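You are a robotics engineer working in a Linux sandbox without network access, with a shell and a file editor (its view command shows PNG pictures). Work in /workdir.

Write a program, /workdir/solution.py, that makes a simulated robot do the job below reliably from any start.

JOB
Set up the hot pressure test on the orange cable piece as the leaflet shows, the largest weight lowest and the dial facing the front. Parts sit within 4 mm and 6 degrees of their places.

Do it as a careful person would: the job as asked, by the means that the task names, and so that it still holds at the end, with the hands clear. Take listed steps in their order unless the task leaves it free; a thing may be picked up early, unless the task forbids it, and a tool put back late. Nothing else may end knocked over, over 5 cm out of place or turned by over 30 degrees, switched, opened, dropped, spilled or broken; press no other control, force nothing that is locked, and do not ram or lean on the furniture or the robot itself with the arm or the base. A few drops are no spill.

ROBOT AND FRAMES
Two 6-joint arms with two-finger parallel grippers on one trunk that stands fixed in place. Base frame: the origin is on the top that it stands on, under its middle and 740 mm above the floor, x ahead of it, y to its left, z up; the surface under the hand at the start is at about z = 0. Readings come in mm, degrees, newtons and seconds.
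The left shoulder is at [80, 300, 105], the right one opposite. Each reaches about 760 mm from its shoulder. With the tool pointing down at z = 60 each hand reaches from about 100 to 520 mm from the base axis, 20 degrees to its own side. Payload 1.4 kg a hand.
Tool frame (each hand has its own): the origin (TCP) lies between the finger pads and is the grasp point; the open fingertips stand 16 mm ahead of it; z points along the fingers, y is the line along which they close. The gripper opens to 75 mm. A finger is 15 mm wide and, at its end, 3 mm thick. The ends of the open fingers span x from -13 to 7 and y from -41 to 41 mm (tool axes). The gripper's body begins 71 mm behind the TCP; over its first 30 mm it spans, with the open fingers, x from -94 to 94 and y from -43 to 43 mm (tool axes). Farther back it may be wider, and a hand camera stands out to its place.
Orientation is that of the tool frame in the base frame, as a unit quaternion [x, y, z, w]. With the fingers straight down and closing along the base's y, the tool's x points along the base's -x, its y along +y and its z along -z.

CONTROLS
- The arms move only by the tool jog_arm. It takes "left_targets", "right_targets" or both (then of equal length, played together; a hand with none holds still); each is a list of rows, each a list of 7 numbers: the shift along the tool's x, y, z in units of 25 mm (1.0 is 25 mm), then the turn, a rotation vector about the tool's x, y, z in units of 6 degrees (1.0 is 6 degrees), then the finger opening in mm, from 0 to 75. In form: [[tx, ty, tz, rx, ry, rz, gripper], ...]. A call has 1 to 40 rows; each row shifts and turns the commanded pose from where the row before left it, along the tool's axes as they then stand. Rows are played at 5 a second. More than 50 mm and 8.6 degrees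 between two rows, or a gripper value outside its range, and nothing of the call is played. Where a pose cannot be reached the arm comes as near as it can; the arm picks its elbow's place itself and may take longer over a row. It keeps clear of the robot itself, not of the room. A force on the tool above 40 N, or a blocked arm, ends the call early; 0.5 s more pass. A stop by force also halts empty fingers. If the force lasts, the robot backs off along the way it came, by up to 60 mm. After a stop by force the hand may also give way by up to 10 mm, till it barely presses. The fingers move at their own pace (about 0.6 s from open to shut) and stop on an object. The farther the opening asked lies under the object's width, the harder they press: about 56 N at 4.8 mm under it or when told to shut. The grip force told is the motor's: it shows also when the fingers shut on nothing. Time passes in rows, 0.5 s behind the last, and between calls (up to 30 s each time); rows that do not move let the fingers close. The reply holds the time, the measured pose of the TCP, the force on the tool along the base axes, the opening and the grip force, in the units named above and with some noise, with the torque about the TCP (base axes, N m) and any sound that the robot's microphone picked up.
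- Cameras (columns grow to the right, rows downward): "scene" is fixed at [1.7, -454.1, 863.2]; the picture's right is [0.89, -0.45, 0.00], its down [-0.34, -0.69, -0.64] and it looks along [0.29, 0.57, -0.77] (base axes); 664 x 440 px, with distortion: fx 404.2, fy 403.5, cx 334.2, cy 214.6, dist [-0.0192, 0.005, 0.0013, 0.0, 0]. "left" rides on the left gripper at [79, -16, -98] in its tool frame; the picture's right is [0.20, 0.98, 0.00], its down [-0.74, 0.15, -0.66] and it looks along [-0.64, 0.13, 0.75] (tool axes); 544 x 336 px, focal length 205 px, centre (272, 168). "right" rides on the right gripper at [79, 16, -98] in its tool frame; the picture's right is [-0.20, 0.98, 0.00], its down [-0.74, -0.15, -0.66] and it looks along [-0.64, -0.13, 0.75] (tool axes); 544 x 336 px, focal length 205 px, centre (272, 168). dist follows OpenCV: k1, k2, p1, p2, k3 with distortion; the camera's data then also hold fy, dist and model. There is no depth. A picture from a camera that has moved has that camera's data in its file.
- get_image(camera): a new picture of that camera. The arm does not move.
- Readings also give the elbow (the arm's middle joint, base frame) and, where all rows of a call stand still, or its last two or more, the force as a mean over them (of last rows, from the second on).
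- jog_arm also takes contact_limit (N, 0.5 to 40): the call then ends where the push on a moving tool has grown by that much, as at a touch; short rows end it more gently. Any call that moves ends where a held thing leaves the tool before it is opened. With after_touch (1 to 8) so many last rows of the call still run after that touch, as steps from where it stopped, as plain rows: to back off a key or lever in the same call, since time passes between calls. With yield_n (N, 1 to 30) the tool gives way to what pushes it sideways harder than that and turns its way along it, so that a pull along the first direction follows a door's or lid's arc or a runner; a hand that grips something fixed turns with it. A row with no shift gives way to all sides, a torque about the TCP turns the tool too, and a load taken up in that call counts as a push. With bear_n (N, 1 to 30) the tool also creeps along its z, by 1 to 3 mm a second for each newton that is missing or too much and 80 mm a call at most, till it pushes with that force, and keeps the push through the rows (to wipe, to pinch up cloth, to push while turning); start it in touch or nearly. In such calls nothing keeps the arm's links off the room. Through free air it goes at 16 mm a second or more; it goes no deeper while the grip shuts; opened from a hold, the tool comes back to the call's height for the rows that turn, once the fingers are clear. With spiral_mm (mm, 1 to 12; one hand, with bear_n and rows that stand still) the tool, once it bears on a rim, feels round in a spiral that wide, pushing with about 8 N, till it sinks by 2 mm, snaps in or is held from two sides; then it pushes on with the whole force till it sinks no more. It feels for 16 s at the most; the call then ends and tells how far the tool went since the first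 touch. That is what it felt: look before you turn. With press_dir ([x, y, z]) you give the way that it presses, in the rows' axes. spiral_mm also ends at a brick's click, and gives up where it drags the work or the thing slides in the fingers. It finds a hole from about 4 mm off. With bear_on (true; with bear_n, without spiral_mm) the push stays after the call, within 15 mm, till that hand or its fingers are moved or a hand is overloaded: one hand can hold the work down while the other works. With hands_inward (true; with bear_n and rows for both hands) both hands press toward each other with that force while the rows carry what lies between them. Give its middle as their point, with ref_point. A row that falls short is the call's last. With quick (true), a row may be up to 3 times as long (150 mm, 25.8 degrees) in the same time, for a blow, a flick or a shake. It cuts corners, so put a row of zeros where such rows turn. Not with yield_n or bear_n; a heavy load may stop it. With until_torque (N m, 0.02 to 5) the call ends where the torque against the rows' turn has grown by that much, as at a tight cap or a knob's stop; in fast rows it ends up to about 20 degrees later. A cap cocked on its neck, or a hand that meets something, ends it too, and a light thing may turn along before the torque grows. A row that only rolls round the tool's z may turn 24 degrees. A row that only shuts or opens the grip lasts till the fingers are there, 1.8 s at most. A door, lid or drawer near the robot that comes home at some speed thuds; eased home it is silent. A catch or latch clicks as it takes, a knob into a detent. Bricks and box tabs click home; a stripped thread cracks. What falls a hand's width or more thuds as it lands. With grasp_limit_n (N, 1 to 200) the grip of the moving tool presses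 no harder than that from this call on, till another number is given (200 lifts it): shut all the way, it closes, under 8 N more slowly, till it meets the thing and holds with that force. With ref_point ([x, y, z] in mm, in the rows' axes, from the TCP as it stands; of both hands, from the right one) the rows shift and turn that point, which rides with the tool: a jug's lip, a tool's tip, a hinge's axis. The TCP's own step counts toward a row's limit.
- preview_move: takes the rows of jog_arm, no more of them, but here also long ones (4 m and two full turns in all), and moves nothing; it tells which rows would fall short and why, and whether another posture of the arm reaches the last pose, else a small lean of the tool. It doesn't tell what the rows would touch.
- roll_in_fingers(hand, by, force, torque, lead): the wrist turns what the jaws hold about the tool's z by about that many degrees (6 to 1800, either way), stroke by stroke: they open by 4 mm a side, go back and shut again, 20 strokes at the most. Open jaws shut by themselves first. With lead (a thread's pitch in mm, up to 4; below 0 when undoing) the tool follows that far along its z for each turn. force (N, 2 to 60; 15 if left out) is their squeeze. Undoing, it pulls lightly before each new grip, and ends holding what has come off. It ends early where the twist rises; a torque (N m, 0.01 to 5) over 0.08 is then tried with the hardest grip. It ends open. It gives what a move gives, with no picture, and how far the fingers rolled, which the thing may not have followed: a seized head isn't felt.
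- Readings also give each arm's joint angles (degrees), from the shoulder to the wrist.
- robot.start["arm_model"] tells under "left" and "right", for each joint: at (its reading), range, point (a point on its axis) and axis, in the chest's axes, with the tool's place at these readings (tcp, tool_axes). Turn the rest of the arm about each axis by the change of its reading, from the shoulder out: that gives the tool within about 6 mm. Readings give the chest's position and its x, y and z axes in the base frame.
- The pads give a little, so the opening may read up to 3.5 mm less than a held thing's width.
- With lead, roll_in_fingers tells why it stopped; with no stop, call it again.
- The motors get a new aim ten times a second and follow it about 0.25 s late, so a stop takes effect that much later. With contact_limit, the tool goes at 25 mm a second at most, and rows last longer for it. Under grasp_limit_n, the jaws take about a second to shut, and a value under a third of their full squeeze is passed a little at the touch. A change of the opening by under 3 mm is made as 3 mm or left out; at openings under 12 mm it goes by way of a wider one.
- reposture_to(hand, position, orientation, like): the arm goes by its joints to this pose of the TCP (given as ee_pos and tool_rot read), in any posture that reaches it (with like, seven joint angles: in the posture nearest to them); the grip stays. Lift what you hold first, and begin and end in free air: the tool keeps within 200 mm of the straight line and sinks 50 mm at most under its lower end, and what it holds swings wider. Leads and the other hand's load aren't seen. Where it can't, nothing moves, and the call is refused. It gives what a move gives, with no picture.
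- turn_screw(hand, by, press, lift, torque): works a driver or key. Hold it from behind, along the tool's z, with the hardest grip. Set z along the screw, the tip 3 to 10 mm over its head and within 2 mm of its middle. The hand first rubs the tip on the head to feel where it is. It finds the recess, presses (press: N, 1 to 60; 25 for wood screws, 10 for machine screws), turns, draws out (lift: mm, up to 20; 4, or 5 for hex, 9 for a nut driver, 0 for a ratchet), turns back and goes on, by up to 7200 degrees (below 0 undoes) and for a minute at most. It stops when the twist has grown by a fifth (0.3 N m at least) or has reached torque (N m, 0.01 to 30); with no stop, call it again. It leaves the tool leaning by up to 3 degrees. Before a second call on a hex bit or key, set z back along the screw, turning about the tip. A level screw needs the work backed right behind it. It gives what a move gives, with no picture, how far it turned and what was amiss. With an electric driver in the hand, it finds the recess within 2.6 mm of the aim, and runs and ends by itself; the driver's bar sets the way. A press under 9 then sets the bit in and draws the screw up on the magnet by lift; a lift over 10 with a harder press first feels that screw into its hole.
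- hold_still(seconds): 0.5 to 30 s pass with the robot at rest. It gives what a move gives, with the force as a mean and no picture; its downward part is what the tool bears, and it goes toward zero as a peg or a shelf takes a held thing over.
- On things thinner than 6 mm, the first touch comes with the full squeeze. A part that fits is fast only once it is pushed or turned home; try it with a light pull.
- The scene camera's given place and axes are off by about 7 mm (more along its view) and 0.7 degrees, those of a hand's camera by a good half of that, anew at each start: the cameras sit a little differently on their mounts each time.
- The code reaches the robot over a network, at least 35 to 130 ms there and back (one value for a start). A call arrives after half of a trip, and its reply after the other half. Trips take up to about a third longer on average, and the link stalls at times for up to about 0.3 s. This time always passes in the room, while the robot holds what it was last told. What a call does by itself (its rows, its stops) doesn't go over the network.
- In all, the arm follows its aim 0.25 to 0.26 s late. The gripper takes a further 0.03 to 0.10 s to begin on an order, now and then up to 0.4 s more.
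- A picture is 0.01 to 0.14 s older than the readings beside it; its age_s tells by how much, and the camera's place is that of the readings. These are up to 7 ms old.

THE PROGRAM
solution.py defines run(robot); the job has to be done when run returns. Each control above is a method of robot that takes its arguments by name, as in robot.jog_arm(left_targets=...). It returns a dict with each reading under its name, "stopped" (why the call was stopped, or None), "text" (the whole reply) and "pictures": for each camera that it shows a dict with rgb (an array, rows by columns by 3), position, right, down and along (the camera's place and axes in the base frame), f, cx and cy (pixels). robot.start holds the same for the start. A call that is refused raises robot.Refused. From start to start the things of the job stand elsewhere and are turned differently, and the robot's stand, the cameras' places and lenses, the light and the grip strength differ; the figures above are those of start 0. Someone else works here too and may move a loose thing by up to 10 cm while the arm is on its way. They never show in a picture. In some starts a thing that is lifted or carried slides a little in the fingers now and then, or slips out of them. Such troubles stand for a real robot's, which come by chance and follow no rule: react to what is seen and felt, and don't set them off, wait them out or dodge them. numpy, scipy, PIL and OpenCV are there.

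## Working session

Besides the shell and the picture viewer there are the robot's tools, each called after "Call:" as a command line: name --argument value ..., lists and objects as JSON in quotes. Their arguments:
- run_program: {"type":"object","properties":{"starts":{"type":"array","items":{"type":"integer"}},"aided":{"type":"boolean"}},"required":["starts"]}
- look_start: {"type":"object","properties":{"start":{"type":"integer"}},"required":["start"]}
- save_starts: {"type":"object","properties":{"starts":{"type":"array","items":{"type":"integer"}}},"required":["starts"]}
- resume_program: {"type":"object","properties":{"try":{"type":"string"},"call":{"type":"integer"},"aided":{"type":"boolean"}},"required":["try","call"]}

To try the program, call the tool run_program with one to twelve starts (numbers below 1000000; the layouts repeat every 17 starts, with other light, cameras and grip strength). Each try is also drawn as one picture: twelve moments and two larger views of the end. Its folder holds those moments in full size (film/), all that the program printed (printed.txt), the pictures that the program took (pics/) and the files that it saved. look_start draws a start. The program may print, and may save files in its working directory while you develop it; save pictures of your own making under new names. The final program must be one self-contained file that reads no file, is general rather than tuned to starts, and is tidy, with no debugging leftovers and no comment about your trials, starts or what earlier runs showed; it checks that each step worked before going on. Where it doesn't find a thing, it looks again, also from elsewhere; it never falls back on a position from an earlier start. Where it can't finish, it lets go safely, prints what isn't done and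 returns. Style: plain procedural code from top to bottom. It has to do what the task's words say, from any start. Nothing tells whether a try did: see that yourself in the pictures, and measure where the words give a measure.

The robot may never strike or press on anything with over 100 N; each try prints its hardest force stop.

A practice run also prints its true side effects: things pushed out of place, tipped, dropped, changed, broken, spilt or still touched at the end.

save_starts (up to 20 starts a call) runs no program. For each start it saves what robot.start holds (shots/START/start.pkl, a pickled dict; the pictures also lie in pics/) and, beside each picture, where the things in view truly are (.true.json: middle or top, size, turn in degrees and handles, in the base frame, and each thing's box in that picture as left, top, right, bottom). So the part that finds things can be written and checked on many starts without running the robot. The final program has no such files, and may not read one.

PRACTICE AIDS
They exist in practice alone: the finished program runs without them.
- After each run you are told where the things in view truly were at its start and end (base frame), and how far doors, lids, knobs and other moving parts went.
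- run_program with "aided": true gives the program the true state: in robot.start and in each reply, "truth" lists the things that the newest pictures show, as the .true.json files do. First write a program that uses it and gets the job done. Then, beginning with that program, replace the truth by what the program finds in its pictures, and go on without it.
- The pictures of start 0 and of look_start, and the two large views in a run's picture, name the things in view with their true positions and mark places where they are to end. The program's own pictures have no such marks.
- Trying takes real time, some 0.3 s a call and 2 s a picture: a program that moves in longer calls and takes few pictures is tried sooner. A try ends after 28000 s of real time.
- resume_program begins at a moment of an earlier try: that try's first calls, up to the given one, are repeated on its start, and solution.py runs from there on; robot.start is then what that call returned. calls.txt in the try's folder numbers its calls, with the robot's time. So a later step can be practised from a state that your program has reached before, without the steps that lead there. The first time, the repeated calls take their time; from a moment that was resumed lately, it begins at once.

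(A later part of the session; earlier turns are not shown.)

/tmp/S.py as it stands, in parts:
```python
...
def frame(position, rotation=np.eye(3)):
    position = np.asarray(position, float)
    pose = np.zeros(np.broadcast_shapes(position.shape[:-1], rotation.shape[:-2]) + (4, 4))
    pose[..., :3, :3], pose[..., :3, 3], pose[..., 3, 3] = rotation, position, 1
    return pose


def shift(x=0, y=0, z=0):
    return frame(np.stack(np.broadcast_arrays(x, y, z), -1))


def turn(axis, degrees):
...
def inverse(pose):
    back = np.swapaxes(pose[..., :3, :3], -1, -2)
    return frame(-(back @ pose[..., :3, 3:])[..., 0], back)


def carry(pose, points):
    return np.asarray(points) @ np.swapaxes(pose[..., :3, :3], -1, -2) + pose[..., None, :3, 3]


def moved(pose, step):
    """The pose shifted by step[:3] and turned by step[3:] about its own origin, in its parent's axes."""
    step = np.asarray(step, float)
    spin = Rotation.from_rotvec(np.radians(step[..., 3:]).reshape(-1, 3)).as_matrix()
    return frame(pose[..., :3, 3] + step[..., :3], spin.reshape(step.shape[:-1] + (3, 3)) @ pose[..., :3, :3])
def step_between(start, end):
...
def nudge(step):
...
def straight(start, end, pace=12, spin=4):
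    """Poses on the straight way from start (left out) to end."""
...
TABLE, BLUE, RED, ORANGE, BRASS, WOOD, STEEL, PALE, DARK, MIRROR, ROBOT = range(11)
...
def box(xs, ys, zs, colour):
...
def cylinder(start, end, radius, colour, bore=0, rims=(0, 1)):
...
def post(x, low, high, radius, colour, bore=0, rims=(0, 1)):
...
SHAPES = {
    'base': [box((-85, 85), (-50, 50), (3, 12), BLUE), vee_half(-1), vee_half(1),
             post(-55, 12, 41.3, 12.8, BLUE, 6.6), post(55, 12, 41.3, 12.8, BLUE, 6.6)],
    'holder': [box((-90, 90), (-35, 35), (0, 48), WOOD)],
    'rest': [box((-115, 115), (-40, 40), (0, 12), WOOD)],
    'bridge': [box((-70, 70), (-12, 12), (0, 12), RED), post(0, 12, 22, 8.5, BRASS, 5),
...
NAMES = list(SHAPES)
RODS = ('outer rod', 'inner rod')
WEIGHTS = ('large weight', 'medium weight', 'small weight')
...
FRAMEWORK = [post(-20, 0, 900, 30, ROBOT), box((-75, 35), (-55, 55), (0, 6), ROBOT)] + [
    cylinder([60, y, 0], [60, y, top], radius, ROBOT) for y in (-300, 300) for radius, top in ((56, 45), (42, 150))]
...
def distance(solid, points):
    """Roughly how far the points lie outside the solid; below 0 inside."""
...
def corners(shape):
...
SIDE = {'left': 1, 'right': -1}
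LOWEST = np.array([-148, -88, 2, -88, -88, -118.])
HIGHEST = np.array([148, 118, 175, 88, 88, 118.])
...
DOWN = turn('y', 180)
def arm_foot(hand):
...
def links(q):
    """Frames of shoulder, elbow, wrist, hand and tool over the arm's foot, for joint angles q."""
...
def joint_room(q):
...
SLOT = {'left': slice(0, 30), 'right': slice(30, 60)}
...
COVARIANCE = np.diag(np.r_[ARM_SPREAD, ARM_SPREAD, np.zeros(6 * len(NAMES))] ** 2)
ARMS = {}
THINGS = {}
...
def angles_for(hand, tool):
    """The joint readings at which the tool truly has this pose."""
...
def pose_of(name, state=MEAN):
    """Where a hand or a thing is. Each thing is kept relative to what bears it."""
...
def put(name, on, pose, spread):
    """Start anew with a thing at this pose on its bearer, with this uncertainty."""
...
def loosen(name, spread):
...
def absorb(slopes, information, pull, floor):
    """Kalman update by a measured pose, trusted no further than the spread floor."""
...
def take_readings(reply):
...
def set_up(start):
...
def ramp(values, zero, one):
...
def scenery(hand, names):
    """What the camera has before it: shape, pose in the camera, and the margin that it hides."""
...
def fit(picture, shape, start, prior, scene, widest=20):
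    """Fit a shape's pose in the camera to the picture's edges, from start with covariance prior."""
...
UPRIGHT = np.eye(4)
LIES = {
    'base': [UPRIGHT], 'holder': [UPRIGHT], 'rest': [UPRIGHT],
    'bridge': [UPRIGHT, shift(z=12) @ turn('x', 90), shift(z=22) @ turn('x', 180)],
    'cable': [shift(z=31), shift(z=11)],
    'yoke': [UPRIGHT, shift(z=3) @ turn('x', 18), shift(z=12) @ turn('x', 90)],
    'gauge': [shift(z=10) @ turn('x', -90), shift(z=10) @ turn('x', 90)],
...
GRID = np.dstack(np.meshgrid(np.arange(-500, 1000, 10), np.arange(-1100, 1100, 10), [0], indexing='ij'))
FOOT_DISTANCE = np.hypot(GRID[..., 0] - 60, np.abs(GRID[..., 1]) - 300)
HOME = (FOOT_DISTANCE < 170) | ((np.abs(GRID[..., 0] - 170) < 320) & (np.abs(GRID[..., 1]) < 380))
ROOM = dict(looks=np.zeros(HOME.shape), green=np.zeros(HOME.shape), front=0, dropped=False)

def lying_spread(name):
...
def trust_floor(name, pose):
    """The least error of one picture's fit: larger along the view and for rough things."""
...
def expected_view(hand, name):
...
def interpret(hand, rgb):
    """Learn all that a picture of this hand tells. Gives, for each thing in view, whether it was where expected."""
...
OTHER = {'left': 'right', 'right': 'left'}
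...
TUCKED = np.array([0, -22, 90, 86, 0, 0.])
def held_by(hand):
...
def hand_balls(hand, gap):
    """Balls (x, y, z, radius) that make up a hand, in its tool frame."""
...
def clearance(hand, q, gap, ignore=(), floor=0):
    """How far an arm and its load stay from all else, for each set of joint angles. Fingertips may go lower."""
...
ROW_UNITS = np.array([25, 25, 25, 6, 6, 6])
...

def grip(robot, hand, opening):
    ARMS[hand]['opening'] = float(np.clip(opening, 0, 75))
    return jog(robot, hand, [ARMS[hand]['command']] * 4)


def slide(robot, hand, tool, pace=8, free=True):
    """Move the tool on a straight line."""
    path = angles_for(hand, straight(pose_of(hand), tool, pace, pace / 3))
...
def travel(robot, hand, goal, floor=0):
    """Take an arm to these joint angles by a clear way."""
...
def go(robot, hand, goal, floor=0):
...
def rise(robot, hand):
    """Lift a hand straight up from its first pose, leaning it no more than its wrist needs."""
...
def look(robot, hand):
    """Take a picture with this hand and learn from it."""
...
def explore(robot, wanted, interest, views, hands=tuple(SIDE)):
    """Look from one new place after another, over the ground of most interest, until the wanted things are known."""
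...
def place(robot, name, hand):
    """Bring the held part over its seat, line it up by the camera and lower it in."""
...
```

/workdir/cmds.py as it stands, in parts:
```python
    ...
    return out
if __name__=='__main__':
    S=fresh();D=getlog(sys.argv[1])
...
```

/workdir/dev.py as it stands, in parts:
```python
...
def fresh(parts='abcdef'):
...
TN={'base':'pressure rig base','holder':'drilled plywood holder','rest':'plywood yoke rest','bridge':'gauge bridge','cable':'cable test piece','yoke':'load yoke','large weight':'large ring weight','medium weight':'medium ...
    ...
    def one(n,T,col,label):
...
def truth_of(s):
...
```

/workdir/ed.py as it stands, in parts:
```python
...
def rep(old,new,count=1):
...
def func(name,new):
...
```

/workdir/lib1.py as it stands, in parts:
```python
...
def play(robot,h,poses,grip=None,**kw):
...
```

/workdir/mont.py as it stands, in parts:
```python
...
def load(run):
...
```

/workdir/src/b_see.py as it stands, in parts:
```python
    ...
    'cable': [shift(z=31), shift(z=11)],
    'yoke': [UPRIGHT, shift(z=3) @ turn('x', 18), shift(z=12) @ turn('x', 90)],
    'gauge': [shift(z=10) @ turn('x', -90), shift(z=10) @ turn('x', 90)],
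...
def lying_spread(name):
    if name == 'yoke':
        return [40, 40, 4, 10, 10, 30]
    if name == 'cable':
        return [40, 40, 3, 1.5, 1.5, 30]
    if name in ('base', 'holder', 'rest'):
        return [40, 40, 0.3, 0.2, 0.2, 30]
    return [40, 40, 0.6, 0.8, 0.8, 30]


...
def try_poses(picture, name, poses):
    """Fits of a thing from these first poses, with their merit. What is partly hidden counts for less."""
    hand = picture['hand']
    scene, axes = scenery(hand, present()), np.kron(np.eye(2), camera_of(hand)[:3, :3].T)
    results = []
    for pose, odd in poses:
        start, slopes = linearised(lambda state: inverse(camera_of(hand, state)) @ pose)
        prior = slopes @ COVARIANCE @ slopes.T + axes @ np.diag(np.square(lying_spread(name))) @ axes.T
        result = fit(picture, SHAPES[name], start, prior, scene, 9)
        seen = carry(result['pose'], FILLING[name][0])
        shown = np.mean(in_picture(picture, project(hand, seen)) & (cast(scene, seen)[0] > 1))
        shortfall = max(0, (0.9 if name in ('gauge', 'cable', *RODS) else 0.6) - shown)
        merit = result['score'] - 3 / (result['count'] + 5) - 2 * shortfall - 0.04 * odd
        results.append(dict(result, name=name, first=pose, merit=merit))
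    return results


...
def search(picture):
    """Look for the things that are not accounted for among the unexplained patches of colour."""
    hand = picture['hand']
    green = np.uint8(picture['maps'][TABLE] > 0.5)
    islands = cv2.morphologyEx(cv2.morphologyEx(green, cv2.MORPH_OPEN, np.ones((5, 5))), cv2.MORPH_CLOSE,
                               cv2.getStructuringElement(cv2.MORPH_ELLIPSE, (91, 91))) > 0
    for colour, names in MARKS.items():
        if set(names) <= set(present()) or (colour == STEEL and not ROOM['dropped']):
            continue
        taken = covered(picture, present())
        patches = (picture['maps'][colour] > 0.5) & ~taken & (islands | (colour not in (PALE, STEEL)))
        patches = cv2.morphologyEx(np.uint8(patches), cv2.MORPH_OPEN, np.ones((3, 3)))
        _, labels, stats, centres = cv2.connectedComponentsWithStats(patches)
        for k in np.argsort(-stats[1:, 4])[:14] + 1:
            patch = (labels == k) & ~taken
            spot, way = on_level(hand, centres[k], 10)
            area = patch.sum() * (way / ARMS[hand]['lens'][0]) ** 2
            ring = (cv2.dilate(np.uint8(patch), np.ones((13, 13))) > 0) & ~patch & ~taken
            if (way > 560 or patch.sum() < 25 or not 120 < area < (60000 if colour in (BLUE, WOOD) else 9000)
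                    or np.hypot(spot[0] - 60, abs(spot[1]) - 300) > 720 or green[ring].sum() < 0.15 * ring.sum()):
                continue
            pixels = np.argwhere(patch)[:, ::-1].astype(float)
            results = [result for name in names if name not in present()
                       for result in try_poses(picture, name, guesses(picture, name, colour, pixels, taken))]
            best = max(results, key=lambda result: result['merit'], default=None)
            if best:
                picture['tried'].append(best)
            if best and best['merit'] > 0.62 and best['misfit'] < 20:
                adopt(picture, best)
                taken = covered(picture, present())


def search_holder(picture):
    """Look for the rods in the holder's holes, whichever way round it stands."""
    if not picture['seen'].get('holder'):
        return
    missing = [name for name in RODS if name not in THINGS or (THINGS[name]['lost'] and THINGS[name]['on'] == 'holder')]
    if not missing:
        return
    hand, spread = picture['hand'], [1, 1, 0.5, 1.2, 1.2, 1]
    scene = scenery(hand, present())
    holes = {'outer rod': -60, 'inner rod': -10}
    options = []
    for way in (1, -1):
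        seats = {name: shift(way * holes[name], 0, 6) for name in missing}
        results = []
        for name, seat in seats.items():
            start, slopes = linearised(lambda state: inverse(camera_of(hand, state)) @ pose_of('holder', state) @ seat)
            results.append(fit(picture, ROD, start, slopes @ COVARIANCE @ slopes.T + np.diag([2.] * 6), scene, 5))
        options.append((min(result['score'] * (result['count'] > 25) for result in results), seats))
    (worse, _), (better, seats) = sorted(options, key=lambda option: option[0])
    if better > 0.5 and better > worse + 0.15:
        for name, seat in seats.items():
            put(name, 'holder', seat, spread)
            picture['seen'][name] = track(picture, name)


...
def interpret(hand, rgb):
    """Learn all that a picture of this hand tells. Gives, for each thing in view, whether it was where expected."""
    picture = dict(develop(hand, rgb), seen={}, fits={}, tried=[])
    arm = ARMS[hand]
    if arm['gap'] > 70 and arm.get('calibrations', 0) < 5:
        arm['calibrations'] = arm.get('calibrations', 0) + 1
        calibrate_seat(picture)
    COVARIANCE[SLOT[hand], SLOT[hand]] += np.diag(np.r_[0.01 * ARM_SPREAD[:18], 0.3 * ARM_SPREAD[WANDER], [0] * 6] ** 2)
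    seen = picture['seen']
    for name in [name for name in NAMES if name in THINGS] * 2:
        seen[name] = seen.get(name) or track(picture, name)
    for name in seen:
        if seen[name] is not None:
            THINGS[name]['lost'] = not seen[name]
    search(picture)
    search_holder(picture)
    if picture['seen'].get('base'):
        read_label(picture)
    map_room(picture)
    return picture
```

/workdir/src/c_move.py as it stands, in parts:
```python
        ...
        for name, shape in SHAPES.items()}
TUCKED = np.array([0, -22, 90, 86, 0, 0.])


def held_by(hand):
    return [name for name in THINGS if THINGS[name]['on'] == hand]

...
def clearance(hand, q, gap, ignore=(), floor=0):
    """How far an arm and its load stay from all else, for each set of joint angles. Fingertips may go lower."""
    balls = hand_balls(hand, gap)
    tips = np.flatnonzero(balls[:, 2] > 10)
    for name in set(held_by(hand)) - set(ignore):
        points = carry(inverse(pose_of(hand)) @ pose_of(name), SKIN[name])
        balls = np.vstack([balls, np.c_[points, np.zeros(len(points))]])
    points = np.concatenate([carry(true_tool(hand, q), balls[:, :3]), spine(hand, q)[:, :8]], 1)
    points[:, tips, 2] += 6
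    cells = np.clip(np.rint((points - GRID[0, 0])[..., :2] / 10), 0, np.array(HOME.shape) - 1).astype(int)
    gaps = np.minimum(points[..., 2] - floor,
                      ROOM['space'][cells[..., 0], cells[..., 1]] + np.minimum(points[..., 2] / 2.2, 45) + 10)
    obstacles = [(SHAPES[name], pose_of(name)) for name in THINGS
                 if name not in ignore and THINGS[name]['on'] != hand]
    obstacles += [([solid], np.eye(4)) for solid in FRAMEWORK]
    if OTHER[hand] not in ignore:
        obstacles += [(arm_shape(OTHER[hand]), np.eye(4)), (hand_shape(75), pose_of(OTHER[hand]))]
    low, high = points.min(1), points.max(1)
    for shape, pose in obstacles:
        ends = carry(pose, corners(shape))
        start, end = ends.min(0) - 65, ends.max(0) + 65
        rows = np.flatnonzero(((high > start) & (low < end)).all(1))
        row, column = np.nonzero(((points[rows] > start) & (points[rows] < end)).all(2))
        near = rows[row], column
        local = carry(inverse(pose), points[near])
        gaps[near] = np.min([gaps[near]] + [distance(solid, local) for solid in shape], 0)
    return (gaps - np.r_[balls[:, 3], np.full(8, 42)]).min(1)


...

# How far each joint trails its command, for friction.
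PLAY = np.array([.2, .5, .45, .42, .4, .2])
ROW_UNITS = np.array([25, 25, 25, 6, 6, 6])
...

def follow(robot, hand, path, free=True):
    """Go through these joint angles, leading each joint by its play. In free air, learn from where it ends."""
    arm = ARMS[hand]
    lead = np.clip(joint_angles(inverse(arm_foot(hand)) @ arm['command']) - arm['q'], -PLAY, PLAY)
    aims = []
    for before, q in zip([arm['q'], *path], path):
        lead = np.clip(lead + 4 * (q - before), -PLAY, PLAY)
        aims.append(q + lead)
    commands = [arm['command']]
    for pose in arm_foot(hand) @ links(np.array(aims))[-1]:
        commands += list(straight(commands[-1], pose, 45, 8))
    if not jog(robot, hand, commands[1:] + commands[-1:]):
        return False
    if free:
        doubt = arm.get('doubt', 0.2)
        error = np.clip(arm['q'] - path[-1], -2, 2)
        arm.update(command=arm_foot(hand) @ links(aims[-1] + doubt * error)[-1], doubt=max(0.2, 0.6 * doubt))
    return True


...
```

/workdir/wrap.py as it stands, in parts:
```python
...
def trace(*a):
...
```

```bash
cd /workdir; cp -r src /tmp/src_old; cat > e.py <<'E'
from ed import *
# ---- moving
func('jog','''
def jog(robot, hand, commands):
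    """Send commanded poses as rows. False if the robot stopped on the way or fell short of the last."""
    arm = ARMS[hand]
    for first in range(0, len(commands), 40):
        chain = np.array([arm['command'], *commands[first:first + 40]])
        steps = step_between(np.eye(4), inverse(chain[:-1]) @ chain[1:]) / ROW_UNITS
        reply = robot.jog_arm(**{hand + '_targets': np.c_[steps, np.full(len(steps), arm['opening'])].tolist()})
        take_readings(reply)
        arm['command'] = chain[-1]
        if reply['stopped']:
            print(f'The {hand} arm stopped: {reply["stopped"]}')
            arm.update(command=arm['reading'], doubt=1)
            return False
    return 'out of reach' not in reply['text'] or np.linalg.norm(step_between(chain[-1], arm['reading'])[:3]) < 5
''')
func('follow','''
def follow(robot, hand, path, free=True):
    """Go through these joint angles, leading each joint by its play. In free air, learn from where it ends."""
    arm = ARMS[hand]
    lead, aims = np.zeros(6), []
    for before, q in zip([arm['q'], *path], path):
        lead = np.clip(lead + LEAD * (q - before), -PLAY, PLAY)
        aims.append(q + lead)
    commands = [arm['command']]
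    for pose in arm_foot(hand) @ links(np.array(aims))[-1]:
        commands += list(straight(commands[-1], pose, 45, 8))
    if not jog(robot, hand, commands[1:] + commands[-1:]):
        return False
    if free:
        doubt = arm.get('doubt', 0.3)
        error = np.clip(arm['q'] - path[-1], -2, 2)
        arm.update(command=arm_foot(hand) @ links(aims[-1] + doubt * error)[-1], doubt=max(0.3, 0.6 * doubt))
    return True
''')
rep('''# How far each joint trails its command, for friction.
PLAY = np.array([.2, .5, .45, .42, .4, .2])''','''# For friction each joint trails its command: by LEAD times the way it has gone, and by PLAY at most.
LEAD = np.array([.6, 1.5, .9, .6, .7, .8])
PLAY = np.array([.2, .5, .45, .42, .4, .2])''')
func('settle','''
def settle(robot, hand, tool, tolerance, point=(0, 0, 0)):
    """Correct until this point of the tool is within tolerance of its aim; height counts for less."""
    def miss():
        return np.linalg.norm((carry(tool, [point]) - carry(pose_of(hand), [point])) * [1, 1, 0.5])

    for _ in range(6):
        if miss() > tolerance and not slide(robot, hand, tool):
            return False
    return miss() < tolerance + 1.5
''')
rep('''TUCKED = np.array([0, -22, 90, 86, 0, 0.])''','''TUCKED = np.array([0, -22, 90, 86, 0, 0.])
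# The room round its feet and its pole that the robot will not enter.
KEEP_OFF = [[post(-20, 0, 900, 36, ROBOT), post(-20, 0, 105, 52, ROBOT)]] + [
    [cylinder([60, y, 0], [60, y, 135], 62, ROBOT), cylinder([60, y, 0], [60, y, 180], 50, ROBOT),
     box((24, 96), (y - 108, y + 108), (0, 58), ROBOT)] for y in (-300, 300)]''')
rep('''    obstacles += [([solid], np.eye(4)) for solid in FRAMEWORK]
''','''    obstacles += [(shape, np.eye(4)) for shape in KEEP_OFF]
''')
# ---- seeing
func('present','''
def missing():
    return [name for name in NAMES if name not in THINGS or THINGS[name]['lost']]


def present():
    gone = missing()
    return [name for name in NAMES if name not in gone and THINGS[name]['on'] not in gone]


def borne_by(bearer):
    return [name for name in THINGS if THINGS[name]['on'] == bearer]
''')
func('held_by','')
rep('set(held_by(hand))','set(borne_by(hand))')
func('track','''
def stray_spread(name):
    """How far a thing may have slid or been nudged on its bearer, unseen."""
    if THINGS[name]['on'] in ARMS:
        return np.array([5, 0.5, 5, 2, 10, 2])
    return np.minimum(lying_spread(name), [7, 7, 2, 6, 6, 8]) * (THINGS[name]['on'] is None)


def track(picture, name):
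    """Fit a known thing where it is expected and learn from it. True, False, or None if it can't be told."""
    hand = picture['hand']
    start, slopes = expected_view(hand, name)
    far = np.linalg.norm(start[:3, 3])
    if far > 620:
        return None
    scene = scenery(hand, [other for other in present() if other != name])
    prior = slopes @ COVARIANCE @ slopes.T + trust_floor(name, start)
    result = fit(picture, SHAPES[name], start, prior, scene)
    stray = slopes[:, SLOT[name]] * stray_spread(name)
    if stray.any() and result['count'] > 35 and result['score'] < 0.75:
        second = fit(picture, SHAPES[name], start, prior + stray @ stray.T, scene)
        if second['score'] > max(result['score'] + 0.12, 0.65) and second['count'] > 0.7 * result['count']:
            loosen(name, stray_spread(name))
            result = second
    picture['fits'][name] = result
    vague = np.trace(prior[:3, :3]) > (far / 25) ** 2
    if result['count'] < (45 if vague else 15):
        return None
    if result['score'] < (0.65 if vague else 0.45 if name in RODS else 0.5) or result['misfit'] > 40:
        return False if result['count'] > 25 and result['score'] < (0.5 if vague else 0.38) else None
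    absorb(slopes, result['information'], result['pull'], trust_floor(name, start))
    return True
''')
rep('''        result = fit(picture, SHAPES[name], start, prior, scene, 9)
''','''        load = [(SHAPES[n], start @ inverse(pose_of(name)) @ pose_of(n), 1) for n in borne_by(name)]
        result = fit(picture, SHAPES[name], start, prior, scene + load, 9)
''')
rep('''        if set(names) <= set(present()) or (colour == STEEL and not ROOM['dropped']):''','''        if not set(names) & set(missing()) or (colour == STEEL and not ROOM['dropped']):''')
rep('''for name in names if name not in present()
''','''for name in names if name in missing()
''')
rep('''    missing = [name for name in RODS if name not in THINGS or (THINGS[name]['lost'] and THINGS[name]['on'] == 'holder')]
    if not missing:
        return
''','''    wanted = [name for name in RODS if name in missing()]
    if not wanted:
        return
''')
rep("holes[name], 0, 6) for name in missing}","holes[name], 0, 6) for name in wanted}")
rep('''    for name in [name for name in NAMES if name in THINGS] * 2:
        seen[name] = seen.get(name) or track(picture, name)
    for name in seen:
        if seen[name] is not None:
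            THINGS[name]['lost'] = not seen[name]
''','''    for name in [name for name in NAMES if name in THINGS] * 2:
        seen[name] = seen.get(name) or track(picture, name)
    for name in seen:
        if seen[name] is not None and THINGS[name]['on'] not in ('base', *ARMS):
            THINGS[name]['lost'] = not seen[name] and not any(seen[other] for other in borne_by(name))
''')
rep("'yoke': [UPRIGHT, shift(z=3) @ turn('x', 18), shift(z=12) @ turn('x', 90)],","'yoke': [UPRIGHT, turn('x', 20), shift(z=11.4) @ turn('x', 90)],")
rep('''    return [40, 40, 0.6, 0.8, 0.8, 30]''','''    return [40, 40, 0.6, 0.8, 0.8, 30]''')
E
python e.py; cat > src/d_job.py <<'E'


# ---------------------------------------------------------------- grasps and seats

def grasps(point, azimuths, leans, width, best_lean, room=None, extra=0):
    """Tool poses that pinch a thing at this point. room is how far below it the fingertips may go."""
    table = []
    for azimuth in azimuths:
        for lean in leans:
            cos, sin = np.cos(np.radians(lean)), np.sin(np.radians(lean))
            depths, aside = (0, 5, 9, 12.5), 0
            if room is not None:
                aside = np.clip(lean / 8, -3, 3)
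                depths = [max(16.5 + ((6.5 - abs(aside)) * abs(sin) - room) / cos, 0)]
            for depth in depths:
                pose = shift(*point) @ turn('z', azimuth) @ turn('y', -lean) @ DOWN @ shift(-aside, 0, -depth)
                table.append((pose, width, extra + ((lean - best_lean) / 25) ** 2 + 0.3 * depth * (room is None)))
    return table


ROUND, HALVES = turn('z', np.arange(0, 360, 15)), turn('z', np.array([0, 180]))
THICKNESS = dict(zip(WEIGHTS, (12, 9.5, 8)))
GRASPS = {
    'cable': [grasp for x in (-39, 39) for grasp in grasps((x, 0, 0), [0], range(-30, 61, 15), 22, 15)],
    'yoke': grasps((0, 0, 60), range(0, 180, 15), range(-105, 106, 15), 10, 20),
    'bridge': grasps((0, 0, 6), [0], range(-45, 46, 9), 24, 10, 5)
    + grasps((0, 0, 17), range(0, 180, 15), range(-36, 37, 9), 17, 10, 4, 4),
    'gauge': grasps((0, 0, 21), [-90, 90], range(-130, 131, 10), 53, 50),
}
GRASPS.update({name: grasps((0, 0, 100), [0], range(-110, 111, 10), 12, 20) for name in RODS})
GRASPS.update({name: grasps((0, 0, THICKNESS[name] / 2), [0], range(-30, 36, 5), width, 5, THICKNESS[name] / 2 - 1)
               for name, width in zip(WEIGHTS, (52, 42, 32))})
# The turns that leave a thing as it was.
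SAME = {name: ROUND for name in RODS + WEIGHTS}
SAME.update(yoke=HALVES, bridge=HALVES, gauge=ROUND[:1],
            cable=(HALVES[:, None] @ turn('x', np.arange(0, 360, 15))).reshape(-1, 4, 4))
# In the leaflet's order: the height of each part's seat, and how far above it the part first meets its guides.
SEATS = {'outer rod': (14.5, 27), 'inner rod': (14.5, 27), 'cable': (45.6, 9), 'yoke': (56.5, 106.5),
         'large weight': (80, 51), 'medium weight': (92, 39), 'small weight': (101.7, 29.5),
         'bridge': (149, 18), 'gauge': (185, 40)}
SOCKETS = {}


def seat_of(name):
    """Where a part belongs. The dial faces the side of the base that has the label."""
    yaw = 90 if name == 'cable' else 180 if name == 'gauge' and ROOM['front'] < 0 else 0
    return pose_of('base') @ shift(SOCKETS.get(name, 0), 0, SEATS[name][0]) @ turn('z', yaw)


def mouth_of(name):
    """Where a part has to be as it first meets what guides it."""
    pose = seat_of(name) @ shift(z=SEATS[name][1])
    if name in ('yoke', 'bridge'):
        tops = np.array([pose_of(rod)[:3] @ [0, 0, 153, 1] for rod in RODS])
        x, y, _ = (tops[1] - tops[0]) @ pose[:3, :3]
        pose = frame(tops.mean(0), pose[:3, :3]) @ turn('z', np.degrees(np.arctan(y / x)))
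        return pose @ shift(z=-4.5 if name == 'yoke' else -0.5)
    if name in WEIGHTS:
        return frame(pose_of('yoke')[:3] @ [0, 0, 74.5, 1], pose[:3, :3])
    if name == 'gauge':
        return frame(pose_of('bridge')[:3] @ [0, 0, 22, 1], pose[:3, :3]) @ shift(z=54)
    return pose


def most_like(name, pose, model):
    """Of the poses in which a thing is just as in this one, the one that is turned most like the model."""
    spins = SAME[name]
    if len(spins) > 2:
        spins = (HALVES[:, None] @ turn('x' if name == 'cable' else 'z', np.arange(360))).reshape(-1, 4, 4)
    return (pose @ spins)[np.linalg.norm(step_between(model, pose @ spins)[:, 3:], axis=1).argmin()]


def seated(name):
    """Whether a part was seen to stand in its place. Guides leave less play than the camera's error."""
    if name not in present() or THINGS[name]['on'] != 'base':
        return False
    off = step_between(most_like(name, seat_of(name), pose_of(name)), pose_of(name))
    trace('seated?', name, off)  # dev
    return (np.hypot(*off[:2]) < (3 if name == 'cable' else 4.5) and off[2] < 4.5
            and np.hypot(*off[3:5]) < 6 and abs(off[5]) < 3.5)


# ---------------------------------------------------------------- planning

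# Postures in which something went wrong, to be shunned from then on.
SETBACKS = {hand: np.zeros((0, 6)) for hand in SIDE}


def note_setback(hand, tool):
    SETBACKS[hand] = np.vstack([SETBACKS[hand], np.nan_to_num(angles_for(hand, tool))])


def rate(hand, name, tools, gap, lift):
    """Merit of taking or leaving a thing with the tool at these poses; below 0 it can't be done."""
    shape = tools.shape[:-2]
    tools, gap = tools.reshape(-1, 4, 4), np.broadcast_to(gap, shape).ravel()
    way = np.stack([tools @ shift(z=-back) for back in (0, 20, 45)] + [shift(z=lift * k) @ tools for k in (0.5, 1)], 1)
    merit = np.full(len(tools), -99.)
    rows = np.flatnonzero((tools[:, 2, 2] < 0.2) & (joint_room(angles_for(hand, tools)) > 1))
    if not len(rows):
        return merit.reshape(shape)
    q = angles_for(hand, way[rows])
    room = joint_room(q).min(1)
    for width in np.unique(gap):
        able = np.flatnonzero((gap[rows] == width) & (room > 1))
        for some in (able[k:k + 400] for k in range(0, len(able), 400)):
            clear = clearance(hand, q[some].reshape(-1, 6), width, [name, OTHER[hand]]).reshape(-1, 5)
            clear = (clear - [0, 1, 2, 2, 2]).min(1)
            strain = np.maximum(55 - q[some, :, 2].min(1), 0) / 8 + np.abs(q[some, 0, 4]) / 30
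            ease = 30 - 60 / np.clip(clear, 2.5, 30) - strain - 12 / np.minimum(room[some], 12)
            setbacks = (np.abs(q[some, :1] - SETBACKS[hand]).max(2) < 14).sum(1)
            merit[rows[some]] = np.where(clear > 2.5, np.maximum(ease, 0.1) - 9 * setbacks, clear - 10)
    return merit.reshape(shape)


def self_clearance(name, grasp, width):
    """How far the open hand stays from the thing that it is to grasp."""
    balls = hand_balls('left', min(width + 20, 75))
    points = carry(grasp @ shift(z=-np.array([0, 20, 45])), balls[:, :3])
    return (np.min([distance(solid, points) for solid in SHAPES[name]], 0) - balls[:, 3]).min()


def lift_of(name, on):
    """How far a thing has to go straight up from this bearer to be free."""
    return 52 if on == 'holder' else SEATS[name][1] + 12 if on == 'base' else 30


def rate_grasps(hand, name, poses, on, table):
    """Merit of each grasp of the table, for the thing at each of these poses."""
    tools, widths, costs = (np.array(column) for column in zip(*table))
    merit = rate(hand, name, poses[:, None] @ tools, np.minimum(widths + 20, 75), lift_of(name, on))
    return np.where(merit > 0, 30 + merit - costs / 2, -999)


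def usable_grasps(name, pose, on):
    """Merit, hand, tool in the thing and width of each way to hold a thing at this pose, the best first."""
    table = [grasp for grasp in GRASPS[name] if self_clearance(name, *grasp[:2]) > 4]
    ways = []
    for hand in SIDE:
        merit = rate_grasps(hand, name, pose @ SAME[name], on, table)
        ways += [(merit[:, k].max(), hand, SAME[name][merit[:, k].argmax()] @ table[k][0], *table[k][1:])
                 for k in np.flatnonzero(merit.max(0) > 0)]
    return sorted(ways, key=lambda way: -way[0])


def best_ways(name, ways, poses, on):
    """For each pose, the best of these ways to hold a thing that serves there as well: its merit and its index."""
    merit = np.full((len(poses), len(ways) + 1), -999.)
    for hand in SIDE:
        own = [k for k, way in enumerate(ways) if way[1] == hand]
        if own:
            merit[:, own] = rate_grasps(hand, name, poses, on, [ways[k][2:] for k in own]) + [ways[k][0] for k in own]
    return merit.max(1), merit.argmax(1)


def free_poses(name):
    """Poses in which a thing can be laid down on clear green top, at spots spread over both arms' reach."""
    room = np.minimum(np.minimum(ROOM['space'] - 25, FOOT_DISTANCE - 100), np.hypot(GRID[..., 0] + 20, GRID[..., 1]) - 70)
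    for other in set(THINGS) - {name}:
        local = carry(inverse(pose_of(other)), GRID + [0, 0, 8])
        room = np.minimum(room, np.min([distance(solid, local) for solid in SHAPES[other]], 0))
    ends = corners(SHAPES[name])
    middle = (ends.min(0) + ends.max(0)) / 2
    room -= np.linalg.norm(ends - middle, axis=1).max() + 12
    room[(FOOT_DISTANCE > 430) | (cv2.blur(np.float32(ROOM['green'] > 0), (9, 9)) < 0.6)] = 0
    poses = []
    for _ in range(10):
        spot = GRID.reshape(-1, 3)[(np.minimum(room, 45) * (1 - np.abs(FOOT_DISTANCE - 300) / 600)).argmax()]
        if room.max() > 0:
            for lie in {'yoke': LIES[name][1:], 'gauge': LIES[name], 'cable': LIES[name][1:]}.get(name, LIES[name][:1]):
                lie = frame(-(lie[:3] @ [*middle, 1]) * [1, 1, 0]) @ lie
                poses += list(frame(spot) @ ROUND[::2] @ lie)
        room[np.linalg.norm(GRID - spot, axis=2) < 110] = 0
    return np.reshape(poses, (-1, 4, 4))


def plan(name):
    """How to take a part, and the pose and bearer to bring it to: its seat, or a place to grasp it anew."""
    ways = usable_grasps(name, pose_of(name), THINGS[name]['on'])
    merit, choice = best_ways(name, ways, seat_of(name) @ SAME[name], 'base')
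    trace('direct', name, len(ways), merit.max())  # dev
    options = [(merit.max(), choice[merit.argmax()], seat_of(name), 'base')]
    if ways and merit.max() < 150:
        finals = usable_grasps(name, seat_of(name), 'base')
        finals = [way for hand in SIDE for way in [way for way in finals if way[1] == hand][:24:3]]
        ways += [way for hand in SIDE for way in [way for way in ways if way[1] == hand][:36:3]]
    return options
E
```

```text
(no output)
```

```bash
cd /workdir; cat > e.py <<'E'
from ed import *
func('plan','''
def assorted(ways):
    """The best few ways of each hand, and some of the others."""
    hands = [[way for way in ways if way[1] == hand] for hand in SIDE]
    return [way for own in hands for way in own[:3] + own[3::len(own) // 10 + 1]]


def plan(name):
    """How to take a part, and the pose and bearer to bring it to: its seat, or a place to grasp it anew."""
    ways = usable_grasps(name, pose_of(name), THINGS[name]['on'])
    merit, choice = best_ways(name, ways, seat_of(name) @ SAME[name], 'base')
    trace('direct', name, len(ways), merit.max())  # dev
    if not ways:
        return None
    options = [(merit.max(), ways[choice[merit.argmax()]], seat_of(name), 'base')]
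    if merit.max() < 85:
        ways, finals = assorted(ways), assorted(usable_grasps(name, seat_of(name), 'base'))
        stops = [(free_poses(name), None)] + [(seat_of(name) @ ROUND, 'base')] * (name == 'gauge')
        for poses, on in stops:
            if len(poses) and finals:
                there, choice = best_ways(name, ways, poses, on)
                onward = best_ways(name, finals, poses, on)[0]
                merit = np.minimum(there, np.maximum(onward, np.random.uniform(20, 30, len(poses)))) - 25
                k = (merit + 0.2 * np.maximum(there, onward)).argmax()
                trace('via', on, there[k], onward[k], poses[k][:3, 3])  # dev
                options.append((merit[k] + 10, ways[choice[k]], poses[k], on))
    merit, (_, hand, grasp, width, _), goal, on = max(options, key=lambda option: option[0])
    return (hand, grasp, width, goal, on) if merit > 0 else None


# ---------------------------------------------------------------- handling

def attach(name, on, pose, spread, pivot):
    """Put a thing on a new bearer. Its spread holds for shifts along and turns about the pivot's axes."""
    put(name, on, pose, np.zeros(6))
    slopes = step_between(pose, pivot @ nudge(0.01 * np.diag(spread)) @ inverse(pivot) @ pose) / 0.01
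    COVARIANCE[SLOT[name], SLOT[name]] = slopes.T @ slopes


def backed_off(hand, tool, gap, ignore):
    """The tool drawn back along its z as far as is free, up to 75 mm."""
    poses = tool @ shift(z=-np.arange(20, 76, 5))
    q = angles_for(hand, poses)
    free = joint_room(q) > 1
    free[free] = clearance(hand, q[free], gap, ignore) > 3
    return poses[max(np.append(free, False).argmin() - 1, 0)]


def find(robot, name):
    """See to it that a thing's place is known: look where it was last, then everywhere and for any way of lying."""
    if name in THINGS:
        around = ramp(np.linalg.norm(GRID[..., :2] - pose_of(name)[:2, 3], axis=2), 260, 40) ** 2
        explore(robot, [name], around, 5)
    if not explore(robot, [name], WITHIN_REACH, 10):
        ROOM['dropped'] = True
    return explore(robot, [name], WITHIN_REACH, 15)


def approach(robot, name, hand, grasp, opening):
    """Bring the open fingers round a thing. False if it is not where it was, or they don't get there."""
    planned = pose_of(name)
    for final in (False, True):
        look(robot, hand)
        pose = most_like(name, pose_of(name), planned)
        trace('pick', name, 'off', step_between(planned, pose), 'to go', step_between(pose_of(hand), pose @ grasp))  # dev
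        off = step_between(planned @ grasp, pose @ grasp)
        if name not in present() or np.linalg.norm(off[:3]) > 12 or np.linalg.norm(off[3:]) > 12:
            return False
        if not ((final or slide(robot, hand, pose @ grasp @ shift(z=-20))) and settle(robot, hand, pose @ grasp, 1.3)):
            note_setback(hand, planned @ grasp)
            return False
    return True


def pick(robot, name, hand, grasp, width):
    """Take a thing and lift it free. False if the fingers don't get hold of it."""
    opening, lift = min(width + 20, 75), lift_of(name, THINGS[name]['on'])
    planned = pose_of(name) @ grasp
    above = backed_off(hand, planned, opening, [OTHER[hand]])
    grip(robot, hand, opening)
    if not go(robot, hand, angles_for(hand, above)):
        note_setback(hand, planned)
        return False
    if approach(robot, name, hand, grasp, opening):
        in_hand = inverse(pose_of(hand)) @ pose_of(name)
        grip(robot, hand, 0)
        trace('gap', ARMS[hand]['gap'], width)  # dev
        if width - 5 < ARMS[hand]['gap'] < width + 2.5:
            attach(name, hand, in_hand, [1.2, 1.5, 1.2, 2, 3, 2], np.eye(4))
            ARMS[hand]['hold'] = ARMS[hand]['gap']
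            slide(robot, hand, shift(z=lift) @ pose_of(hand), free=False)
            return True
        grip(robot, hand, min(max(opening, ARMS[hand]['gap'] + 10), 75))
        note_setback(hand, planned)
        THINGS[name]['lost'] = True
    slide(robot, hand, above)
    return False


def holds(robot, name, hand):
    """Whether the thing is still in the fingers. If it has just slipped out, note where to look for it."""
    if THINGS[name]['on'] != hand:
        return False
    if ARMS[hand]['gap'] < ARMS[hand]['hold'] - 2:
        grip(robot, hand, 0)
        loosen(name, stray_spread(name))
        ARMS[hand]['hold'] = ARMS[hand]['gap']
    if ARMS[hand]['gap'] > 3.5:
        return True
    print(f'The {name} slipped out of the fingers.')
    pose, seat = pose_of(name), seat_of(name)
    if np.hypot(*(pose - seat)[:2, 3]) < 6:
        put(name, 'base', inverse(pose_of('base')) @ frame(seat[:3, 3], pose[:3, :3]), [1.5, 1.5, 3, 2, 2, 5])
    else:
        put(name, None, frame(pose[:3, 3] * [1, 1, 0]) @ LIES[name][-1], lying_spread(name))
    THINGS[name]['lost'] = ROOM['dropped'] = True
    slide(robot, hand, backed_off(hand, pose_of(hand), 0, [name]))
    grip(robot, hand, 75 if clearance(hand, ARMS[hand]['q'][None], 75, [name])[0] > 10 else 20)
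    look(robot, hand)
    return False


def let_go(robot, name, hand, on, pose, spread):
    """Ease the push, open the fingers, draw the hand back and see where the thing has stayed."""
    follow(robot, hand, [ARMS[hand]['q']], free=False)
    grip(robot, hand, ARMS[hand]['gap'] + 14)
    pose = inverse(pose_of(on)) @ pose
    attach(name, on, pose, spread, frame(pose[:3, 3]))
    slide(robot, hand, backed_off(hand, pose_of(hand), ARMS[hand]['gap'], [name]))
    if look(robot, hand)['seen'].get(name) is False:
        THINGS[name]['lost'] = True


def tool_for(name, hand, pose):
    """The tool's pose that brings the held thing to this one."""
    return pose @ inverse(pose_of(name)) @ pose_of(hand)


def bring(robot, name, hand, pose):
    """Carry the held thing to this pose."""
    goal = np.clip(angles_for(hand, tool_for(name, hand, pose)), LOWEST + 2, HIGHEST - 2)
    arrived = go(robot, hand, goal)
    if not holds(robot, name, hand):
        return False
    loosen(name, 0.3 * stray_spread(name))
    return arrived


def press_down(robot, hand, tool):
    """Lower the tool to this pose, stirring gently if it is held up. False if it stays so."""
    angles = np.radians(np.arange(0, 361, 30))
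    moving = slide(robot, hand, tool, 4, free=False)
    for radius in (2.5, 4.5, 0):
        trace('   lag', step_between(tool, pose_of(hand))[:3], ARMS[hand]['force'])  # dev
        if not moving or pose_of(hand)[2, 3] < tool[2, 3] + 5.5:
            return moving
        path = angles_for(hand, np.array([*shift(radius * np.cos(angles), radius * np.sin(angles)) @ tool, tool]))
        loosen('base', [0.8, 0.8, 0, 0, 0, 0.5])
        moving = radius and np.isfinite(path).all() and follow(robot, hand, path, free=False)
    return False


def line_up(robot, name, hand, spin):
    """Line the held part up just over its guides, by the camera."""
    tip = inverse(tool_for(name, hand, shift(z=54 * (name == 'gauge'))))[:3, 3]
    for up, tolerance in ((10, 1.5), (4, 0.6)):
        look(robot, hand)
        off = step_between(mouth_of(name) @ spin, pose_of(name))
        trace('over', off)  # dev
        if 'base' not in present() or np.hypot(*off[:2]) > 30:
            return False
        tool = tool_for(name, hand, shift(z=up) @ mouth_of(name) @ spin)
        if not settle(robot, hand, tool, tolerance, tip):
            note_setback(hand, tool_for(name, hand, seat_of(name) @ spin))
            return False
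    return True


def sink(robot, name, hand, spin):
    """Lower the lined-up part down its guides, stage by stage. True if it is seen to be down."""
    way = mouth_of(name)[2, 3] - seat_of(name)[2, 3]
    top, bottom = (tool_for(name, hand, pose @ spin) for pose in (mouth_of(name), seat_of(name)))
    for depth in [*np.arange(15, way - 6, 24), way]:
        if not press_down(robot, hand, moved(top, step_between(top, bottom) * depth / way)):
            return False
    for _ in range(2):
        slide(robot, hand, tool_for(name, hand, shift(z=-4) @ seat_of(name) @ spin), 3, free=False)
        look(robot, hand)
        trace('down', step_between(seat_of(name) @ spin, pose_of(name)), ARMS[hand]['force'])  # dev
        if pose_of(name)[2, 3] < seat_of(name)[2, 3] + 3.5:
            return True
    return False


def insert(robot, name, hand, spins):
    """Put the held part in its seat, turned by the handiest of these spins, and let go of it."""
    for attempt in range(4):
        if not (holds(robot, name, hand) and find(robot, 'base')):
            return
        tools = tool_for(name, hand, seat_of(name) @ spins)
        merit = rate(hand, name, tools, ARMS[hand]['gap'] + 10, lift_of(name, 'base'))
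        spin = spins[merit.argmax()]
        trace('insert', name, 'merit', merit.max())  # dev
        if merit.max() < -9:
            return
        if not (bring(robot, name, hand, shift(z=24) @ mouth_of(name) @ spin) and line_up(robot, name, hand, spin)):
            continue
        down = sink(robot, name, hand, spin)
        for part in borne_by('base'):
            loosen(part, [0.4, 0.4, 0.2, 0.4, 0.4, 0.3])
        if not holds(robot, name, hand):
            return
        if down:
            let_go(robot, name, hand, 'base', pose_of(name), [1.5, 1.5, 2, 1.5, 1.5, 2])
            return
        print(f'The {name} did not go down. Lifting it again.')
        slide(robot, hand, shift(z=mouth_of(name)[2, 3] + 14 - pose_of(name)[2, 3]) @ pose_of(hand), free=False)
        loosen(name, 0.5 * stray_spread(name))
    note_setback(hand, tools[merit.argmax()])


def lay_down(robot, name, hand, goal=None):
    """Lay the held thing on the top: at the goal, or else wherever there is room."""
    for _ in range(6):
        if not holds(robot, name, hand):
            return
        poses = free_poses(name) if goal is None else goal[None]
        poses = (poses[:, None] @ SAME[name][::len(SAME[name]) // 12 + 1]).reshape(-1, 4, 4)
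        if not len(poses):
            return
        merit = rate(hand, name, tool_for(name, hand, poses), ARMS[hand]['gap'] + 10, lift_of(name, None))
        pose, goal = poses[merit.argmax()], None
        trace('lay', name, merit.max(), pose[:3, 3])  # dev
        if merit.max() > -9 and bring(robot, name, hand, shift(z=30) @ pose):
            look(robot, hand)
            if (settle(robot, hand, tool_for(name, hand, shift(z=8) @ pose), 2)
                    and slide(robot, hand, tool_for(name, hand, shift(z=-4) @ pose), 3, free=False)):
                let_go(robot, name, hand, None, pose, np.minimum(lying_spread(name), 5))
                return
        if THINGS[name]['on'] == hand:
            note_setback(hand, tool_for(name, hand, pose))


# ---------------------------------------------------------------- the job

def survey(robot):
    """Raise both hands and look round until all things and the base's front are known."""
    set_up(robot.start)
    for hand in SIDE:
        interpret(hand, robot.start['pictures'][hand]['rgb'])
    for hand in SIDE:
        rise(robot, hand)
        look(robot, hand)
    explore(robot, NAMES, WITHIN_REACH, 25)
    trace('found', missing(), ROOM['front'])  # dev
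    if not (find(robot, 'base') and find(robot, RODS[0])):
        return False
    for _ in range(6):
        if abs(ROOM['front']) < 8:
            view_base(robot)
    nearer = 55 if (inverse(pose_of('base')) @ pose_of(RODS[0]))[0, 3] > 0 else -55
    SOCKETS.update(zip(RODS, (-nearer, nearer)))
    return True


def view_base(robot):
    """Look at the rig from a new place."""
    explore(robot, [None], ramp(np.linalg.norm(GRID - pose_of('base')[:3, 3], axis=2), 130, 60), 1)


def mount(robot, name):
    """Get one part into its place, grasping it anew as often as that takes."""
    for _ in range(12):
        if not (find(robot, 'base') and find(robot, name)):
            return False
        if seated(name):
            return True
        step = plan(name)
        if step is None:
            view_base(robot)
            continue
        hand, grasp, width, goal, on = step
        trace('plan', name, hand, width, on, 'lean', np.degrees(np.arccos(-(pose_of(name) @ grasp)[2, 2])))  # dev
        spins = inverse(seat_of(name)) @ goal @ SAME[name]
        if pick(robot, name, hand, grasp, width):
            if holds(robot, name, hand):
                look(robot, hand)
            if on == 'base':
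                insert(robot, name, hand, spins)
            lay_down(robot, name, hand, None if on else goal)
            if THINGS[name]['on'] == hand:
                return False
    return seated(name)


def run(robot):
    try:
        if survey(robot) and all(mount(robot, name) for name in SEATS):
            view_base(robot)
    except robot.Refused as refusal:
        print('The robot refused a call:', refusal)
        for hand in SIDE:
            for name in borne_by(hand):
                lay_down(robot, name, hand)
    for hand in SIDE:
        travel(robot, hand, TUCKED + [25 * SIDE[hand], 0, 0, 0, 0, 0])
    left = [name for name in SEATS if not seated(name)]
    print('Not done: ' + ', '.join(left) + ' not in place.' if left else 'The test is set up.')
''')
rep('''        if seen[name] is not None and THINGS[name]['on'] not in ('base', *ARMS):
            THINGS[name]['lost'] = not seen[name] and not any(seen[other] for other in borne_by(name))
''','''        if seen[name] or (seen[name] is False and THINGS[name]['on'] not in ('base', *ARMS)):
            THINGS[name]['lost'] = not any(seen[other] for other in (name, *borne_by(name)))
''')
rep('''ROOM = dict(''','''WITHIN_REACH = ramp(FOOT_DISTANCE, 680, 560) * ramp(FOOT_DISTANCE, 50, 80)
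ROOM = dict(''')
func('grip','''
def grip(robot, hand, opening):
    opening = float(np.clip(opening, 0, 75))
    if opening == 0 or opening != ARMS[hand]['opening']:
        ARMS[hand]['opening'] = opening
        jog(robot, hand, [ARMS[hand]['command']] * 4)
''')
E
python e.py; cat > sim.py <<'E'
from dev import *
def world(s,seed=0):
    S=fresh();st=pickle.load(open(f'shots/{s}/start.pkl','rb'));S.set_up(st);T=truth_of(s);rnd=np.random.default_rng(seed)
    for n in S.NAMES:
        if n in S.RODS:
            continue
        ts=[t for t in T if t['name']==TN[n]]
        if not ts: print('no',n);continue
        t=ts[0];lie=np.eye(4)
        if n=='gauge': lie=S.turn('x',-90 if s!=3 else 90)
        if n=='yoke': lie=S.turn('x',t['tilt'])
        R=S.turn('z',t['yaw']+(180*rnd.integers(2) if n=='gauge' else 0))@lie;e=S.corners(S.SHAPES[n]);c=(e.min(0)+e.max(0))/2
        p=np.array(t['centre'],float)-R[:3,:3]@c
        if n in('rest','base'): p[2]=0
        S.put(n,None,S.frame(p)@R,np.zeros(6))
    for n,x in zip(S.RODS,(-60,-10)): S.put(n,'holder',S.shift(x,0,6),np.zeros(6))
    G=S.GRID;blocked=np.zeros(G.shape[:2],bool)
    for t in T:
        if t['name']=='leaflet':
            L=S.carry(S.inverse(S.frame([*t['centre'][:2],0])@S.turn('z',t['yaw'])),G);blocked|=((abs(L[...,0])<220)&(L[...,1]>-96))|(L[...,1]>130)
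    blocked|=(G[...,0]<-60)
    S.ROOM['space']=10*(S.distance_transform_edt(~blocked)-S.distance_transform_edt(blocked));S.ROOM['front']=1;S.ROOM['green']=1.*~blocked
    for h in S.SIDE: S.ARMS[h]['q']=S.TUCKED+0
    nearer = 55 if (S.inverse(S.pose_of('base')) @ S.pose_of(S.RODS[0]))[0, 3] > 0 else -55
    S.SOCKETS.update(zip(S.RODS, (-nearer, nearer)))
    return S
def tilt(T): return np.degrees(np.arccos(-T[2,2]))
if __name__=='__main__':
  for s in map(int,sys.argv[1].split(',')):
    S=world(s,int(sys.argv[2]) if len(sys.argv)>2 else 0);out=[];t0=time.time();tr=[];S.trace=lambda *a:tr.append(a)
    for n in S.SEATS:
        if n not in S.THINGS: continue
        o=n[:3]+':'
        for it in range(4):
            tr.clear();p=S.plan(n)
            if p is None: o+='-----(%d)'%tr[0][2];break
            h,g,w,goal,on=p;final=on=='base' and np.allclose(goal,S.seat_of(n))
            o+='%s%s%.0f/%.0f%s'%(h[0],'' if final else '>seat' if on else '>top',tr[0][3] if tr[0][3]>0 else 0,tilt(goal@g),'B' if w==17 else '')
            if final: break
            o+=',';S.put(n,on,S.inverse(S.pose_of(on))@goal,np.zeros(6))
        out.append(o)
        S.put(n,'base',S.inverse(S.pose_of('base'))@S.seat_of(n),np.zeros(6))
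    print(s,' '.join(out),'%.0fs'%(time.time()-t0),flush=True)
E
export OMP_NUM_THREADS=1; python sim.py 0,1,2,3,4,5,6,7,8 > /tmp/o1 2>&1 & python sim.py 9,10,11,12,13,14,15,16 > /tmp/o2 2>&1; wait; cat /tmp/o1 /tmp/o2
```

```text
0 out:l112/10 inn:l114/20 cab:r100/45 yok:l109/30 lar:l104/15 med:l101/10 sma:r98/20 bri:l93/36B gau:l98/90 5s
1 out:l112/30 inn:l114/20 cab:r100/45 yok:l110/30 lar:l103/20 med:l101/10 sma:r100/25 bri:r107/36B gau:l103/70 6s
2 out:l112/30 inn:l114/20 cab:r99/0 yok:l108/30 lar:r102/20 med:l101/10 sma:l101/15 bri:r107/36B gau:r>top0/30,l102/70 6s
3 out:l111/10 inn:l114/20 cab:r100/45 yok:r103/30 lar:r103/20 med:r101/20 sma:r101/15 bri:l107/27B gau:l>seat0/50,r111/50 5s
4 out:r92/60 inn:r111/50 cab:r98/15 yok:r89/45 lar:l83/30 med:l92/30 sma:r98/35 bri:-----(0) gau:r>top0/40,l103/80 5s
5 out:l110/50 inn:l114/30 cab:r100/0 yok:r>top0/25,r108/45 lar:r102/20 med:r91/0 sma:r99/15 bri:r>top0/18B,l103/45 gau:-----(31) 8s
6 out:l112/10 inn:l114/20 cab:r99/45 yok:r108/60 lar:l102/20 med:l101/10 sma:r100/25 bri:l107/27B gau:l>top0/20,l102/80 7s
7 out:l111/10 inn:l114/20 cab:r100/45 yok:r108/45 lar:l103/20 med:l101/10 sma:r100/25 bri:l107/27B gau:l>top0/20,r103/70 8s
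no large weight
8 out:l112/10 inn:l114/20 cab:r100/45 yok:l107/30 med:l106/15 sma:r100/20 bri:l105/18B gau:l103/70 5s
9 out:l111/40 inn:l114/20 cab:r100/45 yok:r108/30 lar:r97/10 med:l101/15 sma:r101/15 bri:r108/27B gau:r96/90 6s
10 out:l112/10 inn:l114/20 cab:l94/52 yok:l110/30 lar:l103/15 med:l101/10 sma:l99/30 bri:l>top0/18B,l105/27B gau:l>seat0/60,l111/40 8s
11 out:l112/30 inn:l114/20 cab:r99/0 yok:r108/30 lar:r100/15 med:r101/15 sma:r101/15 bri:r94/27B gau:l>top0/10,l101/60 6s
12 out:l112/30 inn:l114/20 cab:r100/45 yok:l108/30 lar:l103/20 med:l101/10 sma:r100/25 bri:l107/27B gau:l103/60 5s
13 out:l113/40 inn:l114/20 cab:r100/45 yok:r109/30 lar:r103/15 med:r101/10 sma:r101/15 bri:r106/27B gau:l>seat0/100,l111/70 8s
14 out:l111/40 inn:l114/20 cab:r100/45 yok:r93/60 lar:l103/20 med:l101/10 sma:l100/20 bri:r106/36B gau:l102/80 6s
15 out:l112/10 inn:l114/20 cab:l97/47 yok:l107/30 lar:l103/15 med:l101/10 sma:l99/25 bri:l105/27B gau:l103/80 7s
no large weight
16 out:l112/30 inn:l114/20 cab:r98/0 yok:r107/30 med:r106/15 sma:r101/15 bri:r107/27B gau:l>top0/0,l102/80 6s
```

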